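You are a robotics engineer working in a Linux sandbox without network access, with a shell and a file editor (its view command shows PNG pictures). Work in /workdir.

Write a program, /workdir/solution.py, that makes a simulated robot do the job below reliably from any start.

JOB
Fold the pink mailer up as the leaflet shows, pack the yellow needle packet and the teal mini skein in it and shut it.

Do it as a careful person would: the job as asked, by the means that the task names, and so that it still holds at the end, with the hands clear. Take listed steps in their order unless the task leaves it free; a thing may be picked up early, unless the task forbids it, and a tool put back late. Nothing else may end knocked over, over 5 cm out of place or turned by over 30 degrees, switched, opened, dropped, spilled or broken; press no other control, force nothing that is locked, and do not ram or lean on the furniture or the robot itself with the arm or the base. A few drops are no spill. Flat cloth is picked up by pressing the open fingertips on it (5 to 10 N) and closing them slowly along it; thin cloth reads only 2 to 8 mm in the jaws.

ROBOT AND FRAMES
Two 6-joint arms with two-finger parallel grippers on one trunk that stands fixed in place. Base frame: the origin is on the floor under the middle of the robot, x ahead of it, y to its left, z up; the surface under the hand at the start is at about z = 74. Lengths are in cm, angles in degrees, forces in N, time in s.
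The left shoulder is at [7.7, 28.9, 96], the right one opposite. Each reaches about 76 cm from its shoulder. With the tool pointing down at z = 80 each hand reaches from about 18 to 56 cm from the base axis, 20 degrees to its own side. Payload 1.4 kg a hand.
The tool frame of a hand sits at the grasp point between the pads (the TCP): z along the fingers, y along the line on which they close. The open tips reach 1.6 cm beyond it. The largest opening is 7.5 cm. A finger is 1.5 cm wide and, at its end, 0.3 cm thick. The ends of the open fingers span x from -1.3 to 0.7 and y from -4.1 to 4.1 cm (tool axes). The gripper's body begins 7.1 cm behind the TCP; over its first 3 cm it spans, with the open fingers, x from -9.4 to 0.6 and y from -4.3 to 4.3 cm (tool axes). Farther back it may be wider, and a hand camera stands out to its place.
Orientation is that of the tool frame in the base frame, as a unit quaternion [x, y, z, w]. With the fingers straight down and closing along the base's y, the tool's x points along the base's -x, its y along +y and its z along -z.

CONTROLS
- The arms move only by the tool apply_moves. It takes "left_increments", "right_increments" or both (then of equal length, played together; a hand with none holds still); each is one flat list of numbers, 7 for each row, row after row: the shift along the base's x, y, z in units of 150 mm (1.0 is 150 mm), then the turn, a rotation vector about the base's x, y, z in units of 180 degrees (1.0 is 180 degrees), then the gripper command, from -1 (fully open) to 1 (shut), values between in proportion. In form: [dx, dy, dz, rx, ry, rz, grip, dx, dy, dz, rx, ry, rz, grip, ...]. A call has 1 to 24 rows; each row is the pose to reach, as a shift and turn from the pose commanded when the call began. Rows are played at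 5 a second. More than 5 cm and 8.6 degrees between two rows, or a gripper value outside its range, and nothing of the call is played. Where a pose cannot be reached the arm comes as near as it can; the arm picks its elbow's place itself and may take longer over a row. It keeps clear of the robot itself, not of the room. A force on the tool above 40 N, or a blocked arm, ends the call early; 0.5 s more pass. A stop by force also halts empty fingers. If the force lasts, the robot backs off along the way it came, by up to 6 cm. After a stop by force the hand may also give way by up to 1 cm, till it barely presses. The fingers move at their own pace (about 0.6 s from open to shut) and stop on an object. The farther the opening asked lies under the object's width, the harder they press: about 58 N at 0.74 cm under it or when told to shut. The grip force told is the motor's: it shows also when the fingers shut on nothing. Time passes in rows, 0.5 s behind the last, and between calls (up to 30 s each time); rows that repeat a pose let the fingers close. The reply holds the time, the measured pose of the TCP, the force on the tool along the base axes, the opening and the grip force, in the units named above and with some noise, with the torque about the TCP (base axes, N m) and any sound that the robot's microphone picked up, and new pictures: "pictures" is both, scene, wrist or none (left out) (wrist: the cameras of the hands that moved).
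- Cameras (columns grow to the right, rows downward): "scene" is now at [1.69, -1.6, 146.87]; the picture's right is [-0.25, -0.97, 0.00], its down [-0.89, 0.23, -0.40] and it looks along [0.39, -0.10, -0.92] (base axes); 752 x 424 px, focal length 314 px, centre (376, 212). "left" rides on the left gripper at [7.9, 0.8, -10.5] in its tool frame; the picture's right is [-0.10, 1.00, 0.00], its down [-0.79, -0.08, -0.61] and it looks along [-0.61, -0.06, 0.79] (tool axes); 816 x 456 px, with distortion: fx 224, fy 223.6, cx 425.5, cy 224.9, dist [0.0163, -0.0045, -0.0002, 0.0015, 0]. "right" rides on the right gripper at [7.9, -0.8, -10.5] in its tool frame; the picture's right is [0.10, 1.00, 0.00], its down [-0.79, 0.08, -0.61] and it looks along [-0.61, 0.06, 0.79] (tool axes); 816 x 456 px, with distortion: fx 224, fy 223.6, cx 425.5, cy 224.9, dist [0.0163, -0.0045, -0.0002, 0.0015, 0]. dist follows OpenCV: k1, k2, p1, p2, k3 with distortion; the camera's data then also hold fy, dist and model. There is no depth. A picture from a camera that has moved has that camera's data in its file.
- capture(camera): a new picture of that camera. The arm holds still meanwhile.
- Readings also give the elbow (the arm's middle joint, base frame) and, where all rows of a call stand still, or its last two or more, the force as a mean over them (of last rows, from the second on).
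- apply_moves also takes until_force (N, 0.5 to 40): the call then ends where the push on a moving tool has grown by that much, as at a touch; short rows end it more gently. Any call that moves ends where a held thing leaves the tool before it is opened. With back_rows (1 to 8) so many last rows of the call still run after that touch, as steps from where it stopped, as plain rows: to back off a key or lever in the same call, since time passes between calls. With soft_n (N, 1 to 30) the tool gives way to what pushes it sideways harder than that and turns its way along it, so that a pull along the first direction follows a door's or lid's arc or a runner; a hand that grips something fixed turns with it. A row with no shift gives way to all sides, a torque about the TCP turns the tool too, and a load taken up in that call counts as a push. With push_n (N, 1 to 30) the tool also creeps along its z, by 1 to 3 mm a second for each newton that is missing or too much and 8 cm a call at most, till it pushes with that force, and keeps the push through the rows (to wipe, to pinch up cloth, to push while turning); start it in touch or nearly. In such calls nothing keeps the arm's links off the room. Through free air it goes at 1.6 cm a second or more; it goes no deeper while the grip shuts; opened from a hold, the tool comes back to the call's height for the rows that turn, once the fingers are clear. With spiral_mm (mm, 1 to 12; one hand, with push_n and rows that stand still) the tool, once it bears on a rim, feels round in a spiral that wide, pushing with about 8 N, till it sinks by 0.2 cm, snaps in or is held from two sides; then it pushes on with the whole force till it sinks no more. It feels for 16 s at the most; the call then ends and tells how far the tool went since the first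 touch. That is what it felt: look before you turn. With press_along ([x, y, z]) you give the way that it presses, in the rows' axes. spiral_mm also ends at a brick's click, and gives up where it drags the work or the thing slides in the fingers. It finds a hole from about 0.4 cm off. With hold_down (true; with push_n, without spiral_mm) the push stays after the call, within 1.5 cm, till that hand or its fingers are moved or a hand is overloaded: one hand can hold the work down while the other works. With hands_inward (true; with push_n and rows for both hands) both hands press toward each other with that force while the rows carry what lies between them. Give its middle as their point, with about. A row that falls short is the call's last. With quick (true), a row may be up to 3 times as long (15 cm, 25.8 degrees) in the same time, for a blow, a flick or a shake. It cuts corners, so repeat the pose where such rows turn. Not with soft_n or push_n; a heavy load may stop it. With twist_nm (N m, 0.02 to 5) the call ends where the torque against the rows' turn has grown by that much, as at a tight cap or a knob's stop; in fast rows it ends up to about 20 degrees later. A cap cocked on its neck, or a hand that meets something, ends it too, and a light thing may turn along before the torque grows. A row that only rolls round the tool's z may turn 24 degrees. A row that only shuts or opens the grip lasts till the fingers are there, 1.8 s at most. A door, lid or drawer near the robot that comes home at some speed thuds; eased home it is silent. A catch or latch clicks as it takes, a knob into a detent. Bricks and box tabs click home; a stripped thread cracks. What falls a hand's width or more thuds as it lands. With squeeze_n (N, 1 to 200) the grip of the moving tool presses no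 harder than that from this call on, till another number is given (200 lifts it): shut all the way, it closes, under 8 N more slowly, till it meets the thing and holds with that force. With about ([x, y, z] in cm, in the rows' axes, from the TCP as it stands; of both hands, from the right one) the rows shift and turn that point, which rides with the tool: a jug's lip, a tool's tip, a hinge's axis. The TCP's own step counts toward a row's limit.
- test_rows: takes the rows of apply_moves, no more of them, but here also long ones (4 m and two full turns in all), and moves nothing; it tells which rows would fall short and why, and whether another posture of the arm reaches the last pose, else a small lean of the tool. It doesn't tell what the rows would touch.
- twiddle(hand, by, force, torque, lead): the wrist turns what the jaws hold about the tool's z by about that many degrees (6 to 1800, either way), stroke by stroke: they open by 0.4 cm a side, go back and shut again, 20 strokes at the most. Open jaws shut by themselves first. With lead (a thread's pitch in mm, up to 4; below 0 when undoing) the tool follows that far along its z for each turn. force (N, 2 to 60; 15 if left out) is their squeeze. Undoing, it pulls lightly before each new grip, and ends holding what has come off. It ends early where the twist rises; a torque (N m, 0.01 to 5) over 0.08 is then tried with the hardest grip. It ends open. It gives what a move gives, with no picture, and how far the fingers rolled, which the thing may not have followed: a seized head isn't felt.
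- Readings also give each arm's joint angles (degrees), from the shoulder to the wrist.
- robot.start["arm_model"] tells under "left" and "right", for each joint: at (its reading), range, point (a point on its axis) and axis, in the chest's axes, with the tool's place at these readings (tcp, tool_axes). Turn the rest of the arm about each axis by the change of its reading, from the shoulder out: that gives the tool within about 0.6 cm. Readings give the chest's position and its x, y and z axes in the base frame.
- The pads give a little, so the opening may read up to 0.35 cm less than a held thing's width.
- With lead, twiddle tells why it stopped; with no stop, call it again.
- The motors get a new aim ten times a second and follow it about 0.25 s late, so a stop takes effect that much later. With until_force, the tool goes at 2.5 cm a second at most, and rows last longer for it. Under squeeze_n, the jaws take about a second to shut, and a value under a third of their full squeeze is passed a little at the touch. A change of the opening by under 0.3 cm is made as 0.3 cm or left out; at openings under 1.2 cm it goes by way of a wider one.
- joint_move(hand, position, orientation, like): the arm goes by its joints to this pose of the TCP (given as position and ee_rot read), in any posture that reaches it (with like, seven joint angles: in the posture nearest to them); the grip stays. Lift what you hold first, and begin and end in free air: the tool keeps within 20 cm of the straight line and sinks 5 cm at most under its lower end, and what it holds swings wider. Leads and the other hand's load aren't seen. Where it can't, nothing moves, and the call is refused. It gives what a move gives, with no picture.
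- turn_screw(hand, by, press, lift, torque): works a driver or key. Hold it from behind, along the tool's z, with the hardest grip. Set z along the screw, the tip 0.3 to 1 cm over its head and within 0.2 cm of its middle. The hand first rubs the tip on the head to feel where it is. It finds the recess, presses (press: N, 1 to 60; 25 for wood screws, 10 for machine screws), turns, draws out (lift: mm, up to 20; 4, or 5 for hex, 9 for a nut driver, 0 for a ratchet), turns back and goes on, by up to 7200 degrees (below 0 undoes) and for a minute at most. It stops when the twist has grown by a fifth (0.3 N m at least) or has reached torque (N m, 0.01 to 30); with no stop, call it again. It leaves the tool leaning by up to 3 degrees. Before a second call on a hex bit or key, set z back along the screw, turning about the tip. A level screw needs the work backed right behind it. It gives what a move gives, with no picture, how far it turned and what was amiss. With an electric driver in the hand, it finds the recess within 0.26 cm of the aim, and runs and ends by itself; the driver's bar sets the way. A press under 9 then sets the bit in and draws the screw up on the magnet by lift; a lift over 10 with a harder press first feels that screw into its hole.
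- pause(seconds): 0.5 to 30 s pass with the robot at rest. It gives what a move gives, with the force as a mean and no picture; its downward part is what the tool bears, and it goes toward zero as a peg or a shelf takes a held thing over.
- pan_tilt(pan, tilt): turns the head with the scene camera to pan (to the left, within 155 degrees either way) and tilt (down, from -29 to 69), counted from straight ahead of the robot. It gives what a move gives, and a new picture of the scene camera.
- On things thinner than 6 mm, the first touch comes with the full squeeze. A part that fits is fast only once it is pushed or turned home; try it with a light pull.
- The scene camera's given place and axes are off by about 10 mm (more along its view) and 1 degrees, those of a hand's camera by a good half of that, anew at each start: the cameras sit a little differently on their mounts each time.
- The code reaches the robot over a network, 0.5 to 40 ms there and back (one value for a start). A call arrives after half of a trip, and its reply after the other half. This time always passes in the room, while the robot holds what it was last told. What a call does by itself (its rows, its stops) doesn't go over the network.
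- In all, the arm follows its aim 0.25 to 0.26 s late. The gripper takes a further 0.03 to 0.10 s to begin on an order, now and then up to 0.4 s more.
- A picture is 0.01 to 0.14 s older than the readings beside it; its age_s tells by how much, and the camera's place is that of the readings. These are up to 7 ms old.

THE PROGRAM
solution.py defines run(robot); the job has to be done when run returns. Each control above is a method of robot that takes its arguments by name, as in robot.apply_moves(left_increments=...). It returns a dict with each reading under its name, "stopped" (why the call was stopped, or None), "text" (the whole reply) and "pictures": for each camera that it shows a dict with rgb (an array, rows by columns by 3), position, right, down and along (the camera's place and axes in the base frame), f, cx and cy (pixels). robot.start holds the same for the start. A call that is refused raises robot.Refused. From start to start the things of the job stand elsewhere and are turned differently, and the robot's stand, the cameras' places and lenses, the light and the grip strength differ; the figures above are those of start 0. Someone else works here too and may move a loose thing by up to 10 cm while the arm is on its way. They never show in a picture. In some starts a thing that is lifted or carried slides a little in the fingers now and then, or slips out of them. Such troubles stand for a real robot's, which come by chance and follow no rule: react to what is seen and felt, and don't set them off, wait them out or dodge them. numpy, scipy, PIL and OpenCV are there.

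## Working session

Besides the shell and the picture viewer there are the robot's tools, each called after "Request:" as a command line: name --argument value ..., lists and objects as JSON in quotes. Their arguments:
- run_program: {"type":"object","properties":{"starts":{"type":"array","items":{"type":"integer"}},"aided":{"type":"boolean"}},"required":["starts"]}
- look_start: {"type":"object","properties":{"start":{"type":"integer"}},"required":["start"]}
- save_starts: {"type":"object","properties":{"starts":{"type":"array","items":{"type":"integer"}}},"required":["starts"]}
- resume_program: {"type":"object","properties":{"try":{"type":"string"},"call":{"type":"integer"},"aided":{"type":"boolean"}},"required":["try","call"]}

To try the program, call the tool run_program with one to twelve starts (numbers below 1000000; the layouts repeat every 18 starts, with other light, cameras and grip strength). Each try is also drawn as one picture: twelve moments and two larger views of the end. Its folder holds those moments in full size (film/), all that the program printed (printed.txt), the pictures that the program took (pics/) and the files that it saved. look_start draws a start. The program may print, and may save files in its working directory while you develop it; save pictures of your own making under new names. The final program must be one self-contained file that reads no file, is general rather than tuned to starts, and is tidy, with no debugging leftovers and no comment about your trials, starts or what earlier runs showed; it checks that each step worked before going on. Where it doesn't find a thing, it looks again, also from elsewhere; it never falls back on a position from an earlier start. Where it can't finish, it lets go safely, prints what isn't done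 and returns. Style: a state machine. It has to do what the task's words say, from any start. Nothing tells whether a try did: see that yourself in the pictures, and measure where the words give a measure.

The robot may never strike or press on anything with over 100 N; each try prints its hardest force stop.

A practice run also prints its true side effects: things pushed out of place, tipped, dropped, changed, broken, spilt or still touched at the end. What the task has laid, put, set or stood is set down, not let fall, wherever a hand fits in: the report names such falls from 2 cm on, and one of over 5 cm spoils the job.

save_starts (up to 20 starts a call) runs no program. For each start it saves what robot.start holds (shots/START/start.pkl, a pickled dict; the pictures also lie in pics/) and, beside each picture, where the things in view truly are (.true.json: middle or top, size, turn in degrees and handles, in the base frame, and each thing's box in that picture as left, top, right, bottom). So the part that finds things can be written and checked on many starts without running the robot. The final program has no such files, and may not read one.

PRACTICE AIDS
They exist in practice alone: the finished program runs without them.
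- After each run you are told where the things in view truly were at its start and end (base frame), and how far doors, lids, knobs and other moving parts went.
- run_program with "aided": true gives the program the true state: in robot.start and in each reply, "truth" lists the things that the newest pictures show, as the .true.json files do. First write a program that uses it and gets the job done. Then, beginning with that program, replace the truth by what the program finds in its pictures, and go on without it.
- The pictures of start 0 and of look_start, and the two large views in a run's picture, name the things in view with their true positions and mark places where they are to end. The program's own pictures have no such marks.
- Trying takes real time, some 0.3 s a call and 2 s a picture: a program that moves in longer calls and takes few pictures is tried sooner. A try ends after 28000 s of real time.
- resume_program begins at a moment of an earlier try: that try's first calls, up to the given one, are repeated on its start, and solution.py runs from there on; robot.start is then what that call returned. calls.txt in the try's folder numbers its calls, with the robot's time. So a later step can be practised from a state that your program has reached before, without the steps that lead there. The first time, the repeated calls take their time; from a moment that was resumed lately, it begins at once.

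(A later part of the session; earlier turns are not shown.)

```bash
cd /workdir && cat lib2.py
```

```text
from lib1 import *

# ---------------------------------------------------------------- seeing

CAMERA_AT = {side: np.array([7.9, 0.8 * s, -10.45]) for side, s in SIGN.items()}
FINGER_ENDS = np.array([[0.55, 3.93, 1.6], [0.55, -3.93, 1.6]])
TABLE_TINT = np.array([.14, 0., .16])
ITEMS = {'skein': np.array([8.4, 3.3, 3.3]), 'packet': np.array([8.5, 2.4, 1.7])}
PLAN_X, PLAN_Y = np.meshgrid(np.arange(0, 90, .5), np.arange(-70, 70, .5), indexing='ij')


def pick(image, pixels):
    pixels = np.atleast_2d(pixels).astype('f4')
    flat = pixels.reshape(len(pixels), -1, 2)
    values = cv2.remap(image, flat[..., 0], flat[..., 1], cv2.INTER_LINEAR, borderMode=cv2.BORDER_REPLICATE)
    return values.reshape(pixels.shape[:-1] + image.shape[2:])


def read_pose(reading, side):
    return np.array(reading[side + '_position'], float), Rot.from_quat(reading[side + '_ee_rot']).as_matrix()


def white_balance(rgb):
    """Channel gains that give the table, the bluest large surface in view, its usual tint."""
    pixels = cv2.resize(np.asarray(rgb), None, fx=.125, fy=.125, interpolation=cv2.INTER_AREA).reshape(-1, 3) + 1.
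    pixels = pixels[pixels.min(1) > .45 * np.quantile(pixels[:, 1], .8)]
    tint = np.log(pixels / pixels[:, 1:2])
    lilac = tint[:, 2] + .3 * tint[:, 0]
    mode = tint[np.argsort(lilac)[int(.95 * len(lilac))]]
    for _ in range(6):
        mode = np.median(tint[abs(tint - mode).max(1) < .06], 0)
    return np.exp(TABLE_TINT - mode).astype('f4')


def climb(score, x, units, steps=(4, 2, 1, .5)):
    """Pattern search: moves x by multiples of the rows of units for as long as the score grows."""
    best = score(x)
    for step in steps:
        for _ in range(6):
            before = best
            for move in units * step:
                for trial in (x + move, x - move):
                    value = score(trial)
                    if value > best:
                        best, x = value, trial
                        break
            if best == before:
                break
    return best, x


class View:
    """One picture, with its lens, the readings that go with it, and its pixels sorted by colour."""

    def __init__(self, camera, picture, reading, gains):
        self.camera, self.rgb = camera, np.asarray(picture['rgb'])
        self.position = np.array(picture['position'], float)
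        self.axes = Rot.from_matrix(np.c_[picture['right'], picture['down'], picture['along']]).as_matrix()
        self.focal = np.array([picture['f'], picture.get('fy', picture['f'])], float)
        self.centre = np.array([picture['cx'], picture['cy']], float)
        self.dist = np.array(picture.get('dist', np.zeros(5)), float)
        self.joints = {side: inverse(side, *read_pose(reading, side)) for side in SIGN}
        self.widths = {side: reading[side + '_grip_width'] for side in SIGN}
        if camera in SIGN:
            self.mount = read_pose(reading, camera)[1].T @ self.axes
        self.smooth = cv2.GaussianBlur(self.rgb.astype('f4') * gains, (0, 0), 0.7)
        red, green, blue = cv2.split(self.smooth)
        self.pink = red - 1.05 * blue - np.maximum(green - blue, 0)
        self.redness = np.log((red + 4) / (green + 4))
        red, green, blue = cv2.split(cv2.GaussianBlur(self.smooth, (0, 0), 0.8) + 1)
        warm, cool, lit = np.log(red / green), np.log(blue / green), np.maximum(red, green) > 22
        self.colours = {'card': lit & (warm > .25) & (cool > -.16) & (warm - cool > .2),
                        'table': lit & (warm > .05) & (warm < .27) & (cool > .085) & (cool < .28),
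                        'skein': lit & (warm < -.3) & (cool > -.3) & (cool < .15),
                        'packet': lit & (warm > .08) & (warm < .4) & (cool < -.4)}
        self.evidence = {}

    def project(self, points, eye, axes):
        local = (points - eye) @ axes
        depth = np.maximum(local[..., 2], 1e-3)
        x, y = np.clip(local[..., 0] / depth, -2.6, 2.6), np.clip(local[..., 1] / depth, -2.6, 2.6)
        k1, k2, p1, p2, k3 = self.dist
        r = x * x + y * y
        gain = 1 + r * (k1 + r * (k2 + r * k3))
        bent = [x * gain + 2 * p1 * x * y + p2 * (r + 2 * x * x), y * gain + p1 * (r + 2 * y * y) + 2 * p2 * x * y]
        return np.stack(bent, -1) * self.focal + self.centre

    def sees(self, points, eye, axes, border=4):
        local, pixels = (points - eye) @ axes, self.project(points, eye, axes)
        size = np.array(self.rgb.shape[1::-1])
        ahead = (local[..., 2] > 2) & (np.linalg.norm(local[..., :2], axis=-1) < 2.4 * local[..., 2])
        return ahead & np.all((pixels > border) & (pixels < size - 1 - border), -1)

    def silhouette(self, polygons, eye, axes):
        """The mask, at half size, that these polygons in space cover."""
        pixels = self.project(np.concatenate(polygons), eye, axes)
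        pixels = np.round((pixels - .5) * 4).astype(np.int32)
        mask, first = np.zeros(np.array(self.rgb.shape[:2]) // 2, np.uint8), 0
        for polygon in polygons:
            cv2.fillPoly(mask, [pixels[first:first + len(polygon)]], 1, shift=3)
            first += len(polygon)
        return mask

    def support(self, colour, polygons, eye, axes, middle):
        """How well a thing of this shape covers its colour and spares the background, in square cm."""
        if colour not in self.evidence:
            against = self.colours['table'] | self.colours['card']
            weight = np.where(self.colours[colour], 1, np.where(against, -1, -.4 * (self.smooth[..., 1] > 70)))
            self.evidence[colour] = cv2.resize(weight.astype('f4'), None, fx=.5, fy=.5, interpolation=cv2.INTER_AREA)
        mask = self.silhouette(polygons, eye, axes)
        covered = cv2.mean(self.evidence[colour], mask)[0] * cv2.countNonZero(mask)
        return covered * (2 * np.linalg.norm(middle - eye) / self.focal[0]) ** 2

    def plan(self, mask, eye, axes, height=0.):
        """A mask as seen from straight above, on the grid PLAN_X, PLAN_Y, if all lay this high over the table."""
        points = np.stack([PLAN_X, PLAN_Y, np.full(PLAN_X.shape, TABLE + height)], -1)
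        return pick(mask.astype('f4'), self.project(points, eye, axes)) * self.sees(points, eye, axes, 1)


def item_faces(name, place):
    """Polygons that together cover the item, lying at x, y with a yaw: a box's faces, or a barrel's sections."""
    if name == 'skein':
        section = np.array([(x, r * s, 0) for s in (1, -1) for x, r in ((-1, .6), (-.4, 1), (.4, 1), (1, .6))[::s]])
        faces = [section @ turn(0, angle) for angle in range(0, 180, 30)]
    else:
        ring = np.array([[-1, -1], [1, -1], [1, 1], [-1, 1]])
        faces = [np.insert(ring, axis, sign, 1) for axis in range(3) for sign in (-1, 1)]
    middle = np.array([place[0], place[1], TABLE + ITEMS[name][2] / 2])
    return [middle + (face * ITEMS[name] / 2) @ turn(2, place[2]).T for face in faces]


def find_item(name, sights):
    """The item's x, y and yaw from (view, eye, axes) triples; None if no view shows it."""
    view, eye, axes = max(sights, key=lambda s: s[0].plan(s[0].colours[name], *s[1:]).sum())
    plan = view.plan(view.colours[name], eye, axes, ITEMS[name][2] / 2)
    peak = np.unravel_index(cv2.GaussianBlur(plan, (0, 0), 5).argmax(), plan.shape)
    blob = (plan > .5) & (np.hypot(PLAN_X - PLAN_X[peak], PLAN_Y - PLAN_Y[peak]) < 9)
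    if blob.sum() < 1.3 * ITEMS[name][0] * ITEMS[name][1]:
        return None
    middle = np.array([PLAN_X[blob].mean(), PLAN_Y[blob].mean(), TABLE])

    def score(place):
        faces = item_faces(name, place)
        return sum(view.support(name, faces, eye, axes, middle) for view, eye, axes in sights)

    start = max((np.r_[middle[:2], yaw] for yaw in range(-90, 90, 15)), key=score)
    x, y, yaw = climb(score, start, np.diag([.2, .2, 2.]))[1]
    return np.array([x, y, (yaw + 90) % 180 - 90])


def best_offset(score, response, steps):
    """Where along each line the response peaks, nearest to where the score is highest."""
    row, k = np.arange(len(score)), np.clip(score.argmax(1), 1, len(steps) - 2)
    for _ in range(3):
        k = k + (response[row, k + 1] > response[row, k]) - 1 * (response[row, k - 1] > response[row, k])
        k = np.clip(k, 1, len(steps) - 2)
    a, b, c = response[row, k - 1], response[row, k], response[row, k + 1]
    return steps[k] + .5 * np.clip((a - c) / (2 * np.minimum(a - 2 * b + c, -1e-6)), -1, 1)


def seek_border(view, pixels, normal, scale, reach):
    """Along each normal, the nearest place where pink gives way to a lit background; and whether there is one."""
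    steps = np.arange(-reach - 3, reach + 3.1, .5)
    line = pixels[:, None] + steps[None, :, None] * normal[:, None]
    pink, red = pick(view.pink, line), pick(view.smooth, line)[:, :-12, 0]
    drop, inside, outside, steps = pink[:, 4:-8] - pink[:, 8:-4], pink[:, :-12], pink[:, 12:], steps[6:-6]
    edge = (inside > .18 * red) & (outside < .5 * inside) & (inside > 12)
    score = np.where(edge, drop / np.maximum(inside, 10), 0) * np.exp(-.5 * (steps / reach) ** 2)
    found = pixels + best_offset(score, drop, steps)[:, None] * normal
    blue = pick(view.smooth, found[:, None] + np.c_[0 * scale - 3, 4 + .5 * scale][..., None] * normal[:, None])[..., 2]
    return found, (score.max(1) > .25) & (blue[:, 1] > .85 * blue[:, 0])


def seek_cut(view, pixels, normal, scale, reach):
    """Along each normal, the nearest pale line with pink on both sides; and whether there is one."""
    steps, along = np.arange(-reach, reach + .1, .5), normal[:, ::-1] * [1, -1] * scale[:, None]
    line, aside = pixels[:, None] + steps[None, :, None] * normal[:, None], (normal.T * (2 + .2 * scale)).T[:, None]
    first, middle, second = (np.mean([pick(view.redness, line + k * aside + shift * along[:, None])
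                                      for shift in (-.3, -.15, 0, .15, .3)], 0) for k in (-1, 0, 1))
    around = np.minimum(first, second)
    score = np.where(around > .26, 1 - middle / np.maximum(around, .26), 0) * np.exp(-.5 * (steps / reach) ** 2)
    return pixels + best_offset(score, -middle, steps)[:, None] * normal, score.max(1) > .2


def match_outline(view, eye, axes, angles, reach):
    """Pairs outline points with edges in the picture: rim indices, which are cut faces, pixels, normals."""
    points, middle, outward, face = rim_points(eye, angles)
    folded, sight, rows = fold(angles), unit(eye - middle), []
    free = np.isinf(cast(eye, middle + .45 * outward, *folded)).all(0)
    bare = RIM_CUT & (np.sum(sight * outward, 1) > .3) & (cast(eye, middle + .15 * outward, *folded).min(0) > .99)
    for cut, where, wanted, seek in ((False, points, free, seek_border), (True, middle, bare & ~free, seek_cut)):
        i = np.flatnonzero(wanted & view.sees(where, eye, axes))
        if len(i):
            pixels = view.project(where[i], eye, axes)
            along = view.project(where[i] + .05 * np.cross(face[i], outward[i]), eye, axes) - pixels
            normal = unit(np.c_[along[:, 1], -along[:, 0]])
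            normal[np.sum(normal * (view.project(where[i] + .05 * outward[i], eye, axes) - pixels), 1) < 0] *= -1
            found, keep = seek(view, pixels, normal, view.focal[0] / ((where[i] - eye) @ axes)[:, 2], reach)
            rows += list(np.c_[i, np.full(len(i), cut), found, normal][keep])
    rows = np.reshape(rows, (-1, 6))
    return rows[:, 0].astype(int), rows[:, 1:2] > 0, rows[:, 2:4], rows[:, 4:]


def find_finger_ends(views):
    """Pixels of the two open fingers' ends: they stay dark while the background changes between views."""
    view = views[0]
    bright = np.sort([v.rgb.mean(2) for v in views], 0)[round(.8 * (len(views) - 1))].astype('f4')
    ends = []
    for guess in view.project(FINGER_ENDS, CAMERA_AT[view.camera], view.mount):
        x, y = guess.astype(int) - 30
        patch = cv2.resize(bright[y:y + 80, x:x + 60], None, fx=4, fy=4, interpolation=cv2.INTER_CUBIC)
        level = cv2.threshold(np.clip(patch, 0, 255).astype('u1'), 0, 1, cv2.THRESH_OTSU)[0]
        for _ in range(2):
            labels = cv2.connectedComponents((patch < level).astype('u1'))[1]
            rows, columns = np.nonzero(labels == np.bincount(labels[-1][labels[-1] > 0], minlength=2).argmax())
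            top = rows.min()
            middle = columns[rows < top + 10].mean()
            above = patch[max(top - 24, 0):max(top - 12, 1), max(int(middle) - 10, 0):int(middle) + 10]
            level = (np.median(patch[rows, columns][rows < top + 60]) + np.median(above)) / 2
        ends.append([x + (middle + .5) / 4 - .5, y + top / 4 - .5])
    return np.array(ends)


class Belief:
    """Kalman estimate of the arms' joint offsets, the cameras' mounts, and the mailer's pose and fold angles."""

    OFFSETS = {'left': slice(0, 6), 'right': slice(6, 12)}
    MOUNT = {'left': slice(12, 18), 'right': slice(18, 24), 'scene': slice(24, 30)}
    SHIFT = {'left': slice(30, 33), 'right': slice(33, 36)}
    POSE, ANGLES = slice(36, 42), slice(42, 42 + len(PANELS))
    BACKLASH = np.array([.1, .12, .1, .15, .2, .3])

    def __init__(self):
        self.x = np.zeros(self.ANGLES.stop)
        self.x[self.POSE] = [40, 0, TABLE, 0, 0, -90]
        spread = ([1.2, 1, 1, 3, 3, 3] * 2 + [.5] * 12 + [1, 1, 1.5, 1, 1, 1]
                  + [.5] * 6 + [20, 20, .05, .05, .05, 90] + [.02] * len(PANELS))
        link = np.eye(len(self.x))
        for side, s in SIGN.items():
            p, _, points, axes = chain(side, inverse(side, np.array([35, 10 * s, 85.]), DOWN))
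            link[self.SHIFT[side], self.OFFSETS[side]] = -np.radians(np.cross(axes, p - points)).T
        self.cov = link @ np.diag(np.square(spread)) @ link.T

    def reset(self, k, value, spread):
        self.x[k], self.cov[k, :], self.cov[:, k] = value, 0, 0
        self.cov[k, k] = spread ** 2

    def expect(self, panel, angle, spread):
        self.reset(self.ANGLES.start + PANEL[panel], angle, spread)

    def place(self, x, y, yaw, spread, spread_yaw):
        for k, value, s in ((0, x, spread), (1, y, spread), (5, yaw, spread_yaw)):
            self.reset(self.POSE.start + k, value, s)

    def loosen(self, spread, spread_yaw):
        for k, s in ((0, spread), (1, spread), (5, spread_yaw)):
            self.cov[self.POSE.start + k, self.POSE.start + k] += s ** 2

    def unsettle(self, spread):
        """Allows for a small change in the panels that have been bent and are not locked."""
        for k in range(self.ANGLES.start, self.ANGLES.stop):
            if self.cov[k, k] > .01:
                self.cov[k, k] += spread ** 2

    def angle(self, panel):
        return self.x[self.ANGLES][PANEL[panel]]

    def spread(self, panel):
        return np.sqrt(np.diag(self.cov)[self.ANGLES][PANEL[panel]])

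    def frame(self, x=None):
        pose = (self.x if x is None else x)[self.POSE]
        return pose[:3].copy(), spin([pose[3], pose[4], 0]) @ turn(2, pose[5])

    def camera(self, view, x=None, lash=np.zeros(6)):
        """The camera's true place and axes in the base frame."""
        x = self.x if x is None else x
        mount = x[self.MOUNT[view.camera]]
        if view.camera == 'scene':
            return view.position + view.axes @ (mount[:3] + .1 * lash[:3]), view.axes @ spin(mount[3:] + .1 * lash[3:])
        p, R = forward(view.camera, view.joints[view.camera] + x[self.OFFSETS[view.camera]] + lash)
        p = p + x[self.SHIFT[view.camera]]
        return p + R @ (CAMERA_AT[view.camera] + mount[:3]), R @ spin(mount[3:]) @ view.mount

    def eye(self, view, x=None, lash=np.zeros(6)):
        """The camera's place and axes in the mailer frame."""
        (origin, frame), (p, R) = self.frame(x), self.camera(view, x, lash)
        return frame.T @ (p - origin), frame.T @ R

    def learn_finger_ends(self, views):
        view, seen = views[0], find_finger_ends(views).ravel()
        k = self.MOUNT[view.camera]

        def predict(mount):
            return view.project(FINGER_ENDS, CAMERA_AT[view.camera] + mount[:3], spin(mount[3:]) @ view.mount).ravel()

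        x = self.x.copy()
        for _ in range(3):
            slope = np.zeros((4, len(x)))
            slope[:, k] = np.array([(predict(x[k] + 1e-3 * e) - predict(x[k])) / 1e-3 for e in np.eye(6)]).T
            gain = self.cov @ slope.T @ np.linalg.inv(slope @ self.cov @ slope.T + .6 ** 2 * np.eye(4))
            x = self.x + gain @ (seen - predict(x[k]) + slope @ (x - self.x))
        self.x, self.cov = x, self.cov - gain @ slope @ self.cov

    def linearise(self, view, x, lash, i, cut, found, normal):
        """Distances of the matched edges from the predicted outline, and their slopes over state and backlash."""
        eye, axes = self.eye(view, x, lash)
        angles = x[self.ANGLES]

        def outline(angles):
            return np.where(cut, *rim_points(eye, angles, i)[1::-1])

        def miss(points, eye, axes):
            return np.sum((view.project(points, eye, axes) - found) * normal, 1)

        points = outline(angles)
        error, full = miss(points, eye, axes), np.r_[x, lash]
        slope = np.zeros((len(i), len(full)))
        used = np.r_[self.MOUNT[view.camera], self.POSE, len(x):len(full)]
        if view.camera in SIGN:
            used = np.r_[used, self.OFFSETS[view.camera], self.SHIFT[view.camera]]
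        for k, step in zip(used, 1e-3 * np.eye(len(full))[used]):
            moved = full + step
            slope[:, k] = (miss(points, *self.eye(view, moved[:-6], moved[-6:])) - error) / 1e-3
        for k in np.flatnonzero(np.diag(self.cov)[self.ANGLES] > .01):
            bent = outline(angles + 1e-2 * np.eye(len(angles))[k])
            slope[:, self.ANGLES.start + k] = np.clip((miss(bent, eye, axes) - error) / 1e-2, -20, 20)
        return error, slope

    def fit(self, views, reaches, start=None):
        """Fits the outline in the views: state, covariance, and the number of edge points that agree."""
        n = len(self.x)
        prior = np.diag(np.r_[np.zeros(n), np.tile(self.BACKLASH ** -2, len(views))])
        prior[:n, :n] = np.linalg.inv(self.cov)
        mean = np.r_[self.x, np.zeros(6 * len(views))]
        state = mean.copy()
        if start is not None:
            state[:n] = start
        for reach in reaches:
            slots = [np.r_[:n, n + 6 * j:n + 6 * j + 6] for j in range(len(views))]
            matches = [match_outline(view, *self.eye(view, state[:n], state[slot[n:]]), state[self.ANGLES], reach)
                       for view, slot in zip(views, slots)]
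            scale = max(.6, reach / 4)
            for _ in range(2):
                info, pull, agree = prior.copy(), prior @ (state - mean), 0
                for view, slot, match in zip(views, slots, matches):
                    if len(match[0]):
                        error, slope = self.linearise(view, state[:n], state[slot[n:]], *match)
                        weight = (1 + (error / scale) ** 2) ** -2 / (2 * scale) ** 2
                        info[np.ix_(slot, slot)] += slope.T @ (slope * weight[:, None])
                        pull[slot] += slope.T @ (weight * error)
                        agree += int(np.sum(abs(error) < 1.2))
                state = state - np.linalg.solve(info, pull)
        return state[:n], np.linalg.inv(info)[:n, :n], agree

    def update(self, views, reaches=(8, 5, 3, 3), start=None):
        for side in SIGN:
            for block, spread in ((self.SHIFT[side], .04), (self.OFFSETS[side], .03)):
                self.cov[block, block] += spread ** 2 * np.eye(block.stop - block.start)
        self.x, self.cov, agree = self.fit(views, reaches, start)
        return agree

    def polygons(self, x=None):
        """The panels' outlines in the base frame."""
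        origin, frame = self.frame(x)
        return [origin + corners @ frame.T for corners in panel_corners((self.x if x is None else x)[self.ANGLES])]

    def misfit(self, view):
        """The share of the mailer's silhouette that shows table, or that card next to it sticks out by."""
        mask = view.silhouette(self.polygons(), *self.camera(view))
        inner, outer, around = (cv2.morphologyEx(mask, kind, np.ones((size, size), 'u1')) > 0 for kind, size in
                                ((cv2.MORPH_ERODE, 3), (cv2.MORPH_DILATE, 3), (cv2.MORPH_DILATE, 13)))
        table, card = (view.colours[colour][:2 * len(mask):2, :2 * len(mask.T):2] for colour in ('table', 'card'))
        if np.sum(card & inner) < .1 * inner.sum():
            return 1.
        return (np.sum(table & inner) + np.sum(card & around & ~outer)) / max(inner.sum(), 1)

    def locate(self, view):
        """Searches the whole table for the mailer as it is thought to be folded."""
        eye, axes = self.camera(view)
        seen = view.plan(view.colours['card'], eye, axes) - view.plan(view.colours['table'], eye, axes)
        seen = cv2.copyMakeBorder(seen, 50, 50, 50, 50, cv2.BORDER_CONSTANT)
        trial, best = self.x.copy(), (-np.inf,)
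        trial[self.POSE][:2] = 40, 0
        for yaw in range(-180, 180, 5):
            trial[self.POSE][5] = yaw
            mask = cv2.resize(view.silhouette(self.polygons(trial), eye, axes), None, fx=2, fy=2)
            _, value, _, (column, row) = cv2.minMaxLoc(cv2.matchTemplate(seen, view.plan(mask, eye, axes), cv2.TM_CCORR))
            best = max(best, (value, 40 + (row - 50) / 2, (column - 50) / 2, wrap(yaw + 90) - 90))
        self.place(*best[1:], 1, 3)

    def aim_camera(self, view):
        """Moves the estimate, within its spread, to where the silhouette in this view fits best."""
        eye, axes = self.eye(view)
        slope = np.array([np.r_[moved - eye, 20 * np.radians(between(axes, turned))] for moved, turned in
                          (self.eye(view, self.x + step) for step in 1e-3 * np.eye(len(self.x)))]).T / 1e-3
        variance, directions = np.linalg.eigh(slope @ self.cov @ slope.T)
        units = (self.cov @ slope.T @ directions / np.sqrt(variance)).T

        def score(z):
            x = self.x + z @ units
            return view.support('card', self.polygons(x), *self.camera(view, x), self.frame(x)[0]) - z @ z

        return self.x + climb(score, np.zeros(6), np.eye(6), (1, .5, .25, .12))[1] @ units

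    def fit_silhouette(self, views, outcome):
        """Takes on an outcome (panel: angle) and adjusts it and the pose to the views; tells how well it fits."""
        cameras, middle = [self.camera(view) for view in views], self.frame()[0]
        expected, free = self.x.copy(), [self.ANGLES.start + PANEL[panel] for panel in outcome]
        expected[free] = list(outcome.values())

        def score(x):
            polygons = self.polygons(x)
            return (sum(view.support('card', polygons, *camera, middle) for view, camera in zip(views, cameras))
                    - .15 * np.sum(abs(x - expected)[free]))

        units = np.eye(len(expected))[[*(self.POSE.start + np.array([0, 1, 5])), *free]]
        value, x = climb(score, expected, units * np.c_[[.25, .25, 1] + [3] * len(free)])
        self.place(*x[self.POSE][[0, 1, 5]], .5, 1.5)
        for panel in outcome:
            self.expect(panel, x[self.ANGLES][PANEL[panel]], 4)
        return value

    def choose(self, views, outcomes):
        """Takes on the outcome that silhouettes and edges bear out best."""
        trials = [copy.deepcopy(self) for _ in outcomes]
        values = np.array([trial.fit_silhouette(views, outcome) for trial, outcome in zip(trials, outcomes)])
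        for k in np.flatnonzero(values > values.max() - 60):
            values[k] += trials[k].update(views, (12, 8, 5, 3, 3))
        self.x, self.cov = trials[values.argmax()].x, trials[values.argmax()].cov
        self.values = values
```

```bash
cd /workdir && cat dev3.py mk.py lg.sh c.sh sm.sh; cat exp/x1.py
```

```text
from job import *
import pickle, time, sys, copy, traceback
np.set_printoptions(precision=1,suppress=True,linewidth=200)
def short(n): return n.replace('pink mailer ','').replace(' wall','').replace('lid wing','wing').replace('tuck ','')
AB={n:(''.join(w[0] for w in n.split()).upper() if ' ' in n else n) for n in PANELS}
CFG=dict(fix=True,load=None,until=None,tries=9,split=None,live=None)
class Done(Exception): pass
class DevJob(Job):
    def __init__(s,robot):
        super().__init__(robot); s.n=0; s.truth={}; s.log=[]; s.shots=[]; s.looks=[]; s.state=None; s.note(robot.start); s.out=open('log.txt','w'); s.rows=[]
    def note(s,r):
        for t in r.get('truth') or []: s.truth[short(t['name'])]=dict(t,n=s.n)
    def tang(s): return np.array([s.truth.get(n,{}).get('now',0.) for n in PANELS])
    def fresh(s): return np.array([s.truth.get(n,{}).get('n',-9)>=s.n-2 for n in PANELS])
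    def tpose(s): m=s.truth.get('pink mailer'); return np.array([*m['centre'][:2],m['yaw']]) if m else np.zeros(3)
    def say(s,*a): print(*a,file=s.out,flush=True)
    def command(s,side,pose):
        s.rows.append((side,pose.p,pose.R,pose.width)); return super().command(side,pose)
    def play(s,rows,squeeze,carrying):
        n=int(CFG['split']) if CFG['split'] and len(rows)>12 else len(rows)
        for k in range(0,len(rows),n): super().play(rows[k:k+n],squeeze,carrying)
    def call(s,control,**a):
        r=super().call(control,**a); s.n+=1; s.note(r); f=sys._getframe(1)
        while f.f_code.co_name in('play','move','wait','view','call'): f=f.f_back
        tag=f'{f.f_code.co_name}:{f.f_lineno-f.f_code.co_firstlineno}'
        if control=='capture':
            pic=r['pictures'][a['camera']]; s.shots.append(dict(n=s.n,tag=tag,camera=a['camera'],pic={k:v for k,v in pic.items() if k!='rgb'},key=int(np.asarray(pic['rgb'])[::7,::7].sum()),reading={k:v for k,v in s.reading.items() if k.startswith(('left','right'))},tpose=s.tpose(),tang=s.tang(),fresh=s.fresh(),x=s.belief.x.copy(),items={k:t for k,t in s.truth.items() if 'skein' in k or 'packet' in k})); return r
        o,F=s.belief.frame(); A=s.tang(); last=s.log[-1]['ang'] if s.log else 0*A; hs=[h for h in SIGN if h+'_increments' in a]; w=[]
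        for h in hs:
            P=s.pose(h); aim=s.arms[h].aim; w.append(f"{h[0].upper()}{F.T@(P.p+P.R@aim.tip-o)} e{F.T@(P.p+P.R@aim.tip-aim.p-aim.R@aim.tip)} f{(F.T@r[h+'_force']).round().astype(int)} w{r[h+'_grip_width']:.1f}")
        m=s.truth.get('pink mailer',{}); moved=not s.log or abs(s.tpose()-s.log[-1]['pose']).max()>.25 or m.get('tilt')
        extra=[l[:70] for l in r['text'].split('\n') if l and 'allow a turn' not in l and not l.startswith(('stops so far','left_','right_','time_s','chest','head pan','scene'))]
        if tag.startswith(('press_tabs','bear')):
            h=s.state[1]; extra.append('tab'+str(np.round(side_wall_point([A[PANEL[h+' '+k]] for k in('outer','top','inner')],6.34)[0][[0,2]]*100).astype(int)))
        if tag.startswith('bend_wing'):
            h=s.state[1]; P=s.pose(h); t=P.p+P.R@(fingertip(-1,r[h+'_grip_width'])*[1,-SIGN[h],1]); tp=s.tpose(); t=turn(2,tp[2]).T@(t-[*tp[:2],TABLE]); Rr,sh=fold(A); k=PANEL['lid']; t=Rr[k].T@(t-sh[k])
            extra.append('r%.1f a%.0f s%.1f'%(np.hypot(abs(t[0])-8.2,t[2]),np.degrees(np.arctan2(t[2],abs(t[0])-8.2)),t[1]-12.21))
        for l in r['text'].split('\n'):
            if 'leant' in l or 'out of reach' in l: s.say('  !',s.n,tag,l)
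        if not(control=='pause' and a['seconds']<1): s.say(re.sub(r' +',' ',f" {s.n} {tag} {' '.join(w)} {(str(s.tpose())+(' t%d'%m['tilt'] if m.get('tilt') else '')) if moved else ''} "+' '.join(f'{AB[n]}={A[i]:.0f}' for n,i in PANEL.items() if abs(A[i]-last[i])>=1)+' '+' | '.join(extra)).replace('[ ','['))
        s.log.append(dict(n=s.n,tag=tag,state=s.state,pose=s.tpose(),ang=A,frame=(o,F),rows=s.rows,hands={h:(s.pose(h).p,s.pose(h).R,s.reading[h+'_grip_width']) for h in SIGN})); s.rows=[]
        return r
    def compare(s,kind):
        B=s.belief; e=B.x[B.POSE][[0,1,5]]-s.tpose(); e[2]=wrap(e[2]); A=s.tang(); d=(B.x[B.ANGLES]-A)*s.fresh()
        if not s.truth: s.say(' ',kind,B.x[B.POSE][[0,1,5]],' '.join(f'{AB[n]}={B.angle(n):.0f}' for n in PANELS if abs(B.angle(n))>1),s.items); return
        lim=np.array([25 if 'ear' in n or 'top' in n or 'inner' in n else 5 for n in PANELS]); bad=np.hypot(*e[:2])>1.5 or abs(e[2])>4 or np.any(abs(d)>lim)
        it=''
        for n,p in s.items.items():
            t=[t for k,t in s.truth.items() if n in k]
            if t and kind=='review':
                ei=p-[*t[0]['centre'][:2],t[0]['yaw']]; ei[2]=wrap(2*ei[2])/2
                if abs(ei/[2,2,20]).max()>1: it+=f' {n}{ei}'
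        s.say(re.sub(r' +',' ',f"  {'BAD ' if bad else ''}{kind} err{e} "+' '.join(f'{AB[n]}={B.angle(n):.0f}/{A[i]:.0f}' for n,i in PANEL.items() if abs(d[i])>=2.5 and B.spread(n)>.1)+it))
        if bad and CFG['fix']:
            if np.hypot(*e[:2])>1.5 or abs(e[2])>4: B.place(*s.tpose(),.5,1)
            for n,i in PANEL.items():
                if abs(d[i])>lim[i]: B.expect(n,A[i],2)
    def record(s,kind,f):
        d=dict(kind=kind,state=s.state,x=s.belief.x.copy(),cov=s.belief.cov.copy(),outcomes=s.outcomes,first=len(s.shots),locked=set(s.locked),items=dict(s.items)); s.looks.append(d); t=time.process_time()
        try: f()
        finally: d.update(last=len(s.shots),after=s.belief.x.copy(),cpu=time.process_time()-t,gains=s.gains)
        s.compare(kind)
    def review(s): s.record('review',super().review)
    def glance(s,side):
        s.record('glance',lambda:Job.glance(s,side))
        if CFG['live']: s.call('capture',camera='scene')
    def calibrate(s): s.record('calibrate',super().calibrate); s.say('  offsets',s.belief.x[:12],'flat',s.flat_x,'near',s.near_edge)
    def step(s,state):
        s.state=state; s.tries[state]-=1; s.save(); s.tries[state]+=1
        if state[0]==CFG['until'] or s.tries[state]>int(CFG['tries']) and state[0] not in('align','search'): raise Done
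        s.say(f'== {s.n}',*state,s.tpose(),' '.join(f'{AB[n]}={a:.0f}' for n,a in zip(PANELS,s.tang()) if abs(a)>=1 and not(abs(a-90)<5 and n.split()[0] in s.locked and 'wing' not in n)),f"t={s.reading['time_s']:.0f}")
        super().step(state)
    def save(s):
        d={k:v for k,v in s.__dict__.items() if k not in('robot','reading','out','log','shots','looks','rows','belief','arms')}
        pickle.dump((d,s.belief.x,s.belief.cov,{h:(a.sent,a.joints,a.lead,(a.aim.p,a.aim.R,a.aim.width,a.aim.force)) for h,a in s.arms.items()}),open(f'ck{s.n}.pkl','wb'))
    def load(s,path):
        d,s.belief.x,s.belief.cov,arms=pickle.load(open(path,'rb')); t=s.truth; s.__dict__.update(d); s.truth.update(t)
        for h,t in arms.items(): a=s.arms[h]; a.sent,a.joints,a.lead=t[:3]; a.aim=Pose(*t[3])
def run(robot):
    global print
    g=DevJob(robot); import builtins
    def print(*a,**k):
        if 'file' in k: return builtins.print(*a,**k)
        builtins.print(*[str(x)[:100] for x in a],file=g.out,flush=True); builtins.print(*[str(x)[:90] for x in a])
    if CFG['load']: g.load(CFG['load'])
    try: g.run()
    except Done: pass
    except Exception: print('CRASH',traceback.format_exc()[-600:]); g.say(traceback.format_exc())
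    g.say('== end',g.n,g.tpose(),' '.join(f'{AB[n]}={a:.0f}' for n,a in zip(PANELS,g.tang())),f"t={g.reading['time_s']:.0f} cpu={time.process_time():.0f}")
    pickle.dump(dict(log=g.log,shots=g.shots,looks=g.looks),open('data.pkl','wb'))
# mk.py [final] [key=value ...]: builds solution.py (dev build unless "final")
import sys,re,glob
a=sys.argv[1:]; files=['lib1.py','lib2.py','lib3.py','job.py']+([] if 'final' in a else ['dev3.py']); src=''
for f in files: src+=('\n' if src else '')+re.sub(r'^from (dev\w*|lib\w*|job) import \*\n','',open(f).read().lstrip('\n'),flags=re.M)
for f in a:
    if f.endswith('.py'): src+='\n'+open(f).read()
for kv in a:
    if '=' in kv:
        k,v=kv.split('=')
        if k=='load': r,n=v.split('/'); v=glob.glob(f'/workdir/runs/{r}*/ck{n}.pkl')[0]
        src+=f'CFG[{k!r}]={(v if k!="fix" else v=="1")!r}\n'
open('solution.py','w').write(src); compile(src,'s','exec')
#!/bin/bash
# lg.sh RUN [from to]: summary or the calls in a range
f=$(ls runs/$1*/log.txt | head -1)
if [ -z "$2" ]; then grep -v '^ [0-9]' $f | cut -c1-${W:-210}; else awk -v a=$2 -v b=$3 '/^ [0-9]/{n=$1} /^== [0-9]/{n=$2+.5} n>=a&&n<=b' $f | cut -c1-${W:-190}; fi
#!/bin/bash
./lg.sh $1 $2 $3 | grep -v -e withdraw -e pinch_up -e in_step -e '^  !' | sed -E 's/ e\[/ [/; s/stopped in row ([0-9]+) \([a-z]+ hand\): the held[^|]*\|?/SLIP\1/; s/heard: //' | cut -c1-${W:-150}
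#!/bin/bash
# sm.sh RUN...: only what is out of the ordinary (repeated states, troubles, BAD estimates), plus the last line
for d in $(for r in "$@"; do ls -d runs/$r*; done); do echo "#### $d"; python3 - $d/log.txt <<'P'
import sys,re,os
L=[re.sub(r' +',' ',re.sub(r' t=\d+','',l.rstrip())).replace('[ ','[') for l in open(sys.argv[1]) if not re.match(r' \d',l)]
B=[]
for l in L:
    if l.startswith('=='): B.append([l])
    elif B and not(l.startswith(' glance') or l.startswith(' calibrate')): B[-1].append(l)
key=lambda b:re.sub(r'^== \d+ ([^\[]*)\[.*',r'\1',b[0]).strip()
keys=[key(b) for b in B]; out=[]
for b,k in zip(B,keys):
    odd=os.environ.get('ALL') or keys.count(k)>1 and k!='align' or any(re.search('BAD|cut short|!|CRASH|Not done|Could not',l) for l in b[1:]) or b is B[-1]
    if odd: out.append('\n'+' '.join(b).replace('== ','').replace(' review err',' ~').replace('the force on the tool passed its limit at','')[:int(os.environ.get('W',230))]+'\n')
    else: out.append(b[0].split()[1]+':'+k[:4]+k.partition(' ')[2][:1]+' ')
print(''.join(out).replace('\n\n','\n').strip())
P
done
def pinch_up(self, side, crease, away, length, R, finger, top, squeeze=14, press=23, behind=.7):
        away = np.array([*away, 0.])
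        anchor, axis = np.array([*crease, .2]) - behind * away, np.cross(away, [0, 0, 1])
        def at(angle, width=None, force=0, height=0):
            edge = length * np.array(cos_sin(angle)) + [behind, -CARD]
            tilted = spin(axis * np.degrees(np.arctan2(edge[1], edge[0]))) @ R
            tip = fingertip(finger, width or np.linalg.norm(edge) - .15)
            return self.on(side, anchor + [0, 0, height], tilted, width or 3, (0, 0, -force), tip)
        self.move(**{side: [at(0, 7.5, height=8), at(0, 7.5, height=2.5)]})
        self.glance(side)
        for h in (1,.8,.6,.4,.2,0): self.move(step=.5, **{side: at(0, 7.5,height=h)})
        for f in (3,6,9,12,15,18,22): self.move(step=.5, **{side: at(0, 7.5,f)})
        self.move(squeeze=squeeze, **{side: at(0, force=press)})
        self.move(step=.4, **{side: [at(angle, force=press) for angle in np.linspace(0, top, 7)[1:]]})
        raise Done
DevJob.pinch_up=pinch_up
```

```bash
cd /workdir && ls runs | tail -20; W=230 ./lg.sh 073_start5 229 262; echo; W=230 ./lg.sh 073_start10 264 282
```

```text
065_start0
066_start1
067_start1
067_start2
067_start3
067_start4
068_start2
069_start1
069_start2
069_start3
069_start4
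070_start4
071_start2
072_start2
073_start10
073_start4
073_start5
073_start7
073_start8
073_start9
== 229 roll_side right [ 45.1  -0.6 -88. ] front=85 back=92 flap=-1 RFE=86 RBE=85 RW=16 LFE=85 LBE=84 t=460
 230 pinch_up:11 R[15.9 -2.6 2.5] e[0. -0.6 -0.2] f[-1 -1 0] w7.5 
 glance err[-0.1 0.3 0.1] 
 233 pinch_up:13 R[15.8 -2.1 0.8] e[-0. -0.1 -0. ] f[1 0 1] w7.5 
 234 pinch_up:14 R[16.1 -3.1 -0.3] e[0.3 -1.1 -0.5] f[-4 -4 28] w7.5 
 235 pinch_up:15 R[16.4 -2.5 0.3] e[0.6 -0.5 0.1] f[0 -2 14] w7.2 stopped in row 2 (right hand): the force on the tool passed its limit 
roll_side right was cut short: stopped in row 2 (right hand): the force on the tool passed its limit at 40 N (the readings are from
 236 back_off:6 L[-21. -5. 21.6] e[0. 0.1 -0. ] f[0 0 -1] w7.5 back=82 
 237 back_off:6 R[20.1 -5. 7.3] e[0.2 -0.3 -0.3] f[0 0 -1] w7.5 [45.2 0.2 -88. ] 
 238 withdraw:5 L[-19.5 -4.9 13.7] e[-0.3 -0.6 -0.2] f[0 1 0] w7.5 
 239 withdraw:5 R[19.2 -5.7 13.5] e[0.4 0. -0.5] f[0 -1 -1] w7.5 
 240 get_in_step:5 
 241 get_in_step:5 
 review err[-0.1 0.2 0.1] RT=-6/-0 RI=3/0
== 245 roll_side right [ 45.2   0.2 -88. ] front=84 back=82 flap=-1 RFE=86 RBE=84 RW=16 LFE=84 LBE=84 t=479
 246 pinch_up:11 R[15.9 -2.5 2.4] e[0.1 -0.5 -0.3] f[1 0 1] w7.5 
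 glance err[-0.1 0.2 0. ] RT=-4/-0 RI=4/0
 249 pinch_up:13 R[15.8 -2.1 0.7] e[-0. -0.1 -0.1] f[0 0 1] w7.5 
 250 pinch_up:14 R[16.2 -2.9 -0.2] e[0.3 -0.9 -0.4] f[-3 -5 26] w7.4 
 251 pinch_up:15 R[16.5 -2.4 0.3] e[0.7 -0.4 0.1] f[0 -2 14] w7.2 stopped in row 2 (right hand): the force on the tool passed its limit 
roll_side right was cut short: stopped in row 2 (right hand): the force on the tool passed its limit at 40 N (the readings are from
 252 back_off:6 L[-20.1 -5.1 21.4] e[0.1 0.1 0. ] f[-1 0 -1] w7.5 back=79 
 253 back_off:6 R[20.1 -4.8 7.4] e[0.1 -0.1 -0.3] f[0 0 -1] w7.5 [45.3 0.8 -88. ] 
 254 withdraw:5 L[-19.2 -5. 13.9] e[-0.1 -0.6 -0.1] f[-1 0 0] w7.5 
 255 withdraw:5 R[19.2 -5.5 13.6] e[0.4 0.2 -0.4] f[0 -2 0] w7.5 
 256 get_in_step:5 
 257 get_in_step:5 
 review err[-0.1 0.3 0.1] RT=-5/-0 RI=4/0
== 261 roll_side right [ 45.3   0.8 -88. ] front=84 back=79 flap=-1 RFE=86 RBE=84 RW=16 LFE=84 LBE=84 t=498
 262 pinch_up:11 R[16. -2.6 2.5] e[0.1 -0.6 -0.2] f[0 1 0] w7.5 
 glance err[-0.1 0.3 0. ] RT=-3/-0 RI=5/0

== 264 roll_side right [ 45.2   0.2 -89. ] front=85 back=92 flap=-1 RFE=86 RBE=84 RW=16 LFE=85 LBE=84 t=496
 265 pinch_up:11 R[16. -2.7 2.3] e[0.2 -0.7 -0.4] f[0 0 1] w7.5 
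 glance err[-0. 0.1 0.9] 
 268 pinch_up:13 R[15.8 -2.2 0.7] e[0. -0.2 -0.1] f[0 0 1] w7.5 
 269 pinch_up:14 R[16.2 -2.6 -0.1] e[0.4 -0.6 -0.3] f[-2 -4 26] w7.5 
 270 pinch_up:15 R[16.5 -2.2 0.4] e[0.7 -0.2 0.2] f[0 -3 10] w7.2 stopped in row 1 (right hand): the force on the tool passed its limit 
roll_side right was cut short: stopped in row 1 (right hand): the force on the tool passed its limit at 40 N (the readings are from
 271 back_off:6 L[-20.7 -4.9 21.7] e[0.2 0.2 0. ] f[0 0 0] w7.5 back=82 
 272 back_off:6 R[20.3 -4.7 7.4] e[0.3 -0.1 -0.3] f[0 1 -1] w7.5 [45.3 1.1 -89. ] 
 273 withdraw:5 L[-19.3 -5. 13.8] e[-0.1 -0.6 -0.2] f[0 0 1] w7.5 
 274 withdraw:5 R[19.5 -5.2 13.5] e[0.6 0.4 -0.5] f[0 -1 0] w7.5 
 275 get_in_step:5 
 276 get_in_step:5 
 review err[0. 0.1 0.9] RT=-3/-0 RI=4/0
== 280 roll_side right [ 45.3   1.1 -89. ] front=84 back=82 flap=-1 RFE=86 RBE=84 RW=16 LFE=84 LBE=84 t=516
 281 pinch_up:11 R[16. -2.7 2.6] e[0.2 -0.7 -0.1] f[0 1 1] w7.5 
 glance err[-0. 0.1 0.9] RT=-3/-0 RI=4/0
```

```bash
cd /workdir && grep -h -A0 'pinch_up' runs/070*/log.txt | cut -c1-200 | head -30; ls runs/073_start5; sed -n 228,245p runs/073_start5/calls.txt | cut -c1-260
```

```text
 242 pinch_up:8 R[16. -2.6 2.6] e[0.2 -0.6 -0.1] f[0 0 1] w7.5 [44.8 0.3 -89. ] front=84 back=92 flap=-1 RFE=86 RBE=85 RW=15 LFE=85 LBE=85 
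--
 245 pinch_up:10 R[15.9 -2.2 1.1] e[0.1 -0.2 -0.1] f[0 1 1] w7.5 
 246 pinch_up:10 R[15.9 -2.2 0.9] e[0.1 -0.2 -0.1] f[0 0 0] w7.5 
 247 pinch_up:10 R[15.9 -2.2 0.7] e[0.1 -0.2 -0.1] f[0 -1 1] w7.5 
 248 pinch_up:10 R[15.9 -2.2 0.6] e[0.1 -0.2 -0. ] f[-1 -2 7] w7.5 
 249 pinch_up:10 R[15.9 -2.2 0.5] e[0.1 -0.2 0.1] f[-1 -4 10] w7.5 
 250 pinch_up:10 R[16. -2.2 0.4] e[0.1 -0.2 0.2] f[-1 -6 17] w7.5 
 251 pinch_up:11 R[16. -2.2 0.4] e[0.2 -0.2 0.2] f[0 -8 21] w7.5 
 252 pinch_up:11 R[16. -2.2 0.3] e[0.2 -0.2 0.1] f[-1 -9 25] w7.5 
 253 pinch_up:11 R[16.1 -2.3 0.2] e[0.2 -0.3 0. ] f[-1 -8 27] w7.5 
 254 pinch_up:11 R[16.1 -2.4 0.2] e[0.3 -0.4 -0. ] f[-3 -7 28] w7.5 
 255 pinch_up:11 R[16.2 -2.5 -0. ] e[0.4 -0.5 -0.2] f[-1 -6 28] w7.5 
 256 pinch_up:11 R[16.2 -2.6 -0.2] e[0.4 -0.6 -0.4] f[-1 -6 28] w7.5 
 257 pinch_up:11 R[16.2 -2.8 -0.3] e[0.4 -0.8 -0.5] f[0 -5 28] w7.5 
 258 pinch_up:12 R[16.3 -2.8 -0.2] e[0.5 -0.8 -0.4] f[3 -5 28] w6.7 [44.8 0.1 -88. ] 
 259 pinch_up:13 R[16.1 -2.3 0.2] e[0.2 -0.3 0. ] f[0 -5 27] w6.5 RFE=88 RT=6 RI=31 
calls.txt
ck0.pkl
ck100.pkl
ck126.pkl
ck143.pkl
ck173.pkl
ck195.pkl
ck217.pkl
ck229.pkl
ck245.pkl
ck261.pkl
ck277.pkl
ck55.pkl
ck71.pkl
ck87.pkl
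ck9.pkl
data.pkl
film
film.png
log.txt
pics
printed.txt
solution.py
228 459.9 s capture
229 459.9 s capture
230 462.3 s apply_moves
231 463.3 s pause
232 463.4 s capture
233 464.8 s apply_moves
234 469.3 s apply_moves
235 470.1 s apply_moves
236 472.0 s apply_moves
237 474.1 s apply_moves
238 475.3 s apply_moves
239 476.6 s apply_moves
240 477.3 s joint_move
241 478.1 s joint_move
242 479.1 s pause
243 479.1 s capture
244 479.1 s capture
245 479.2 s capture
```

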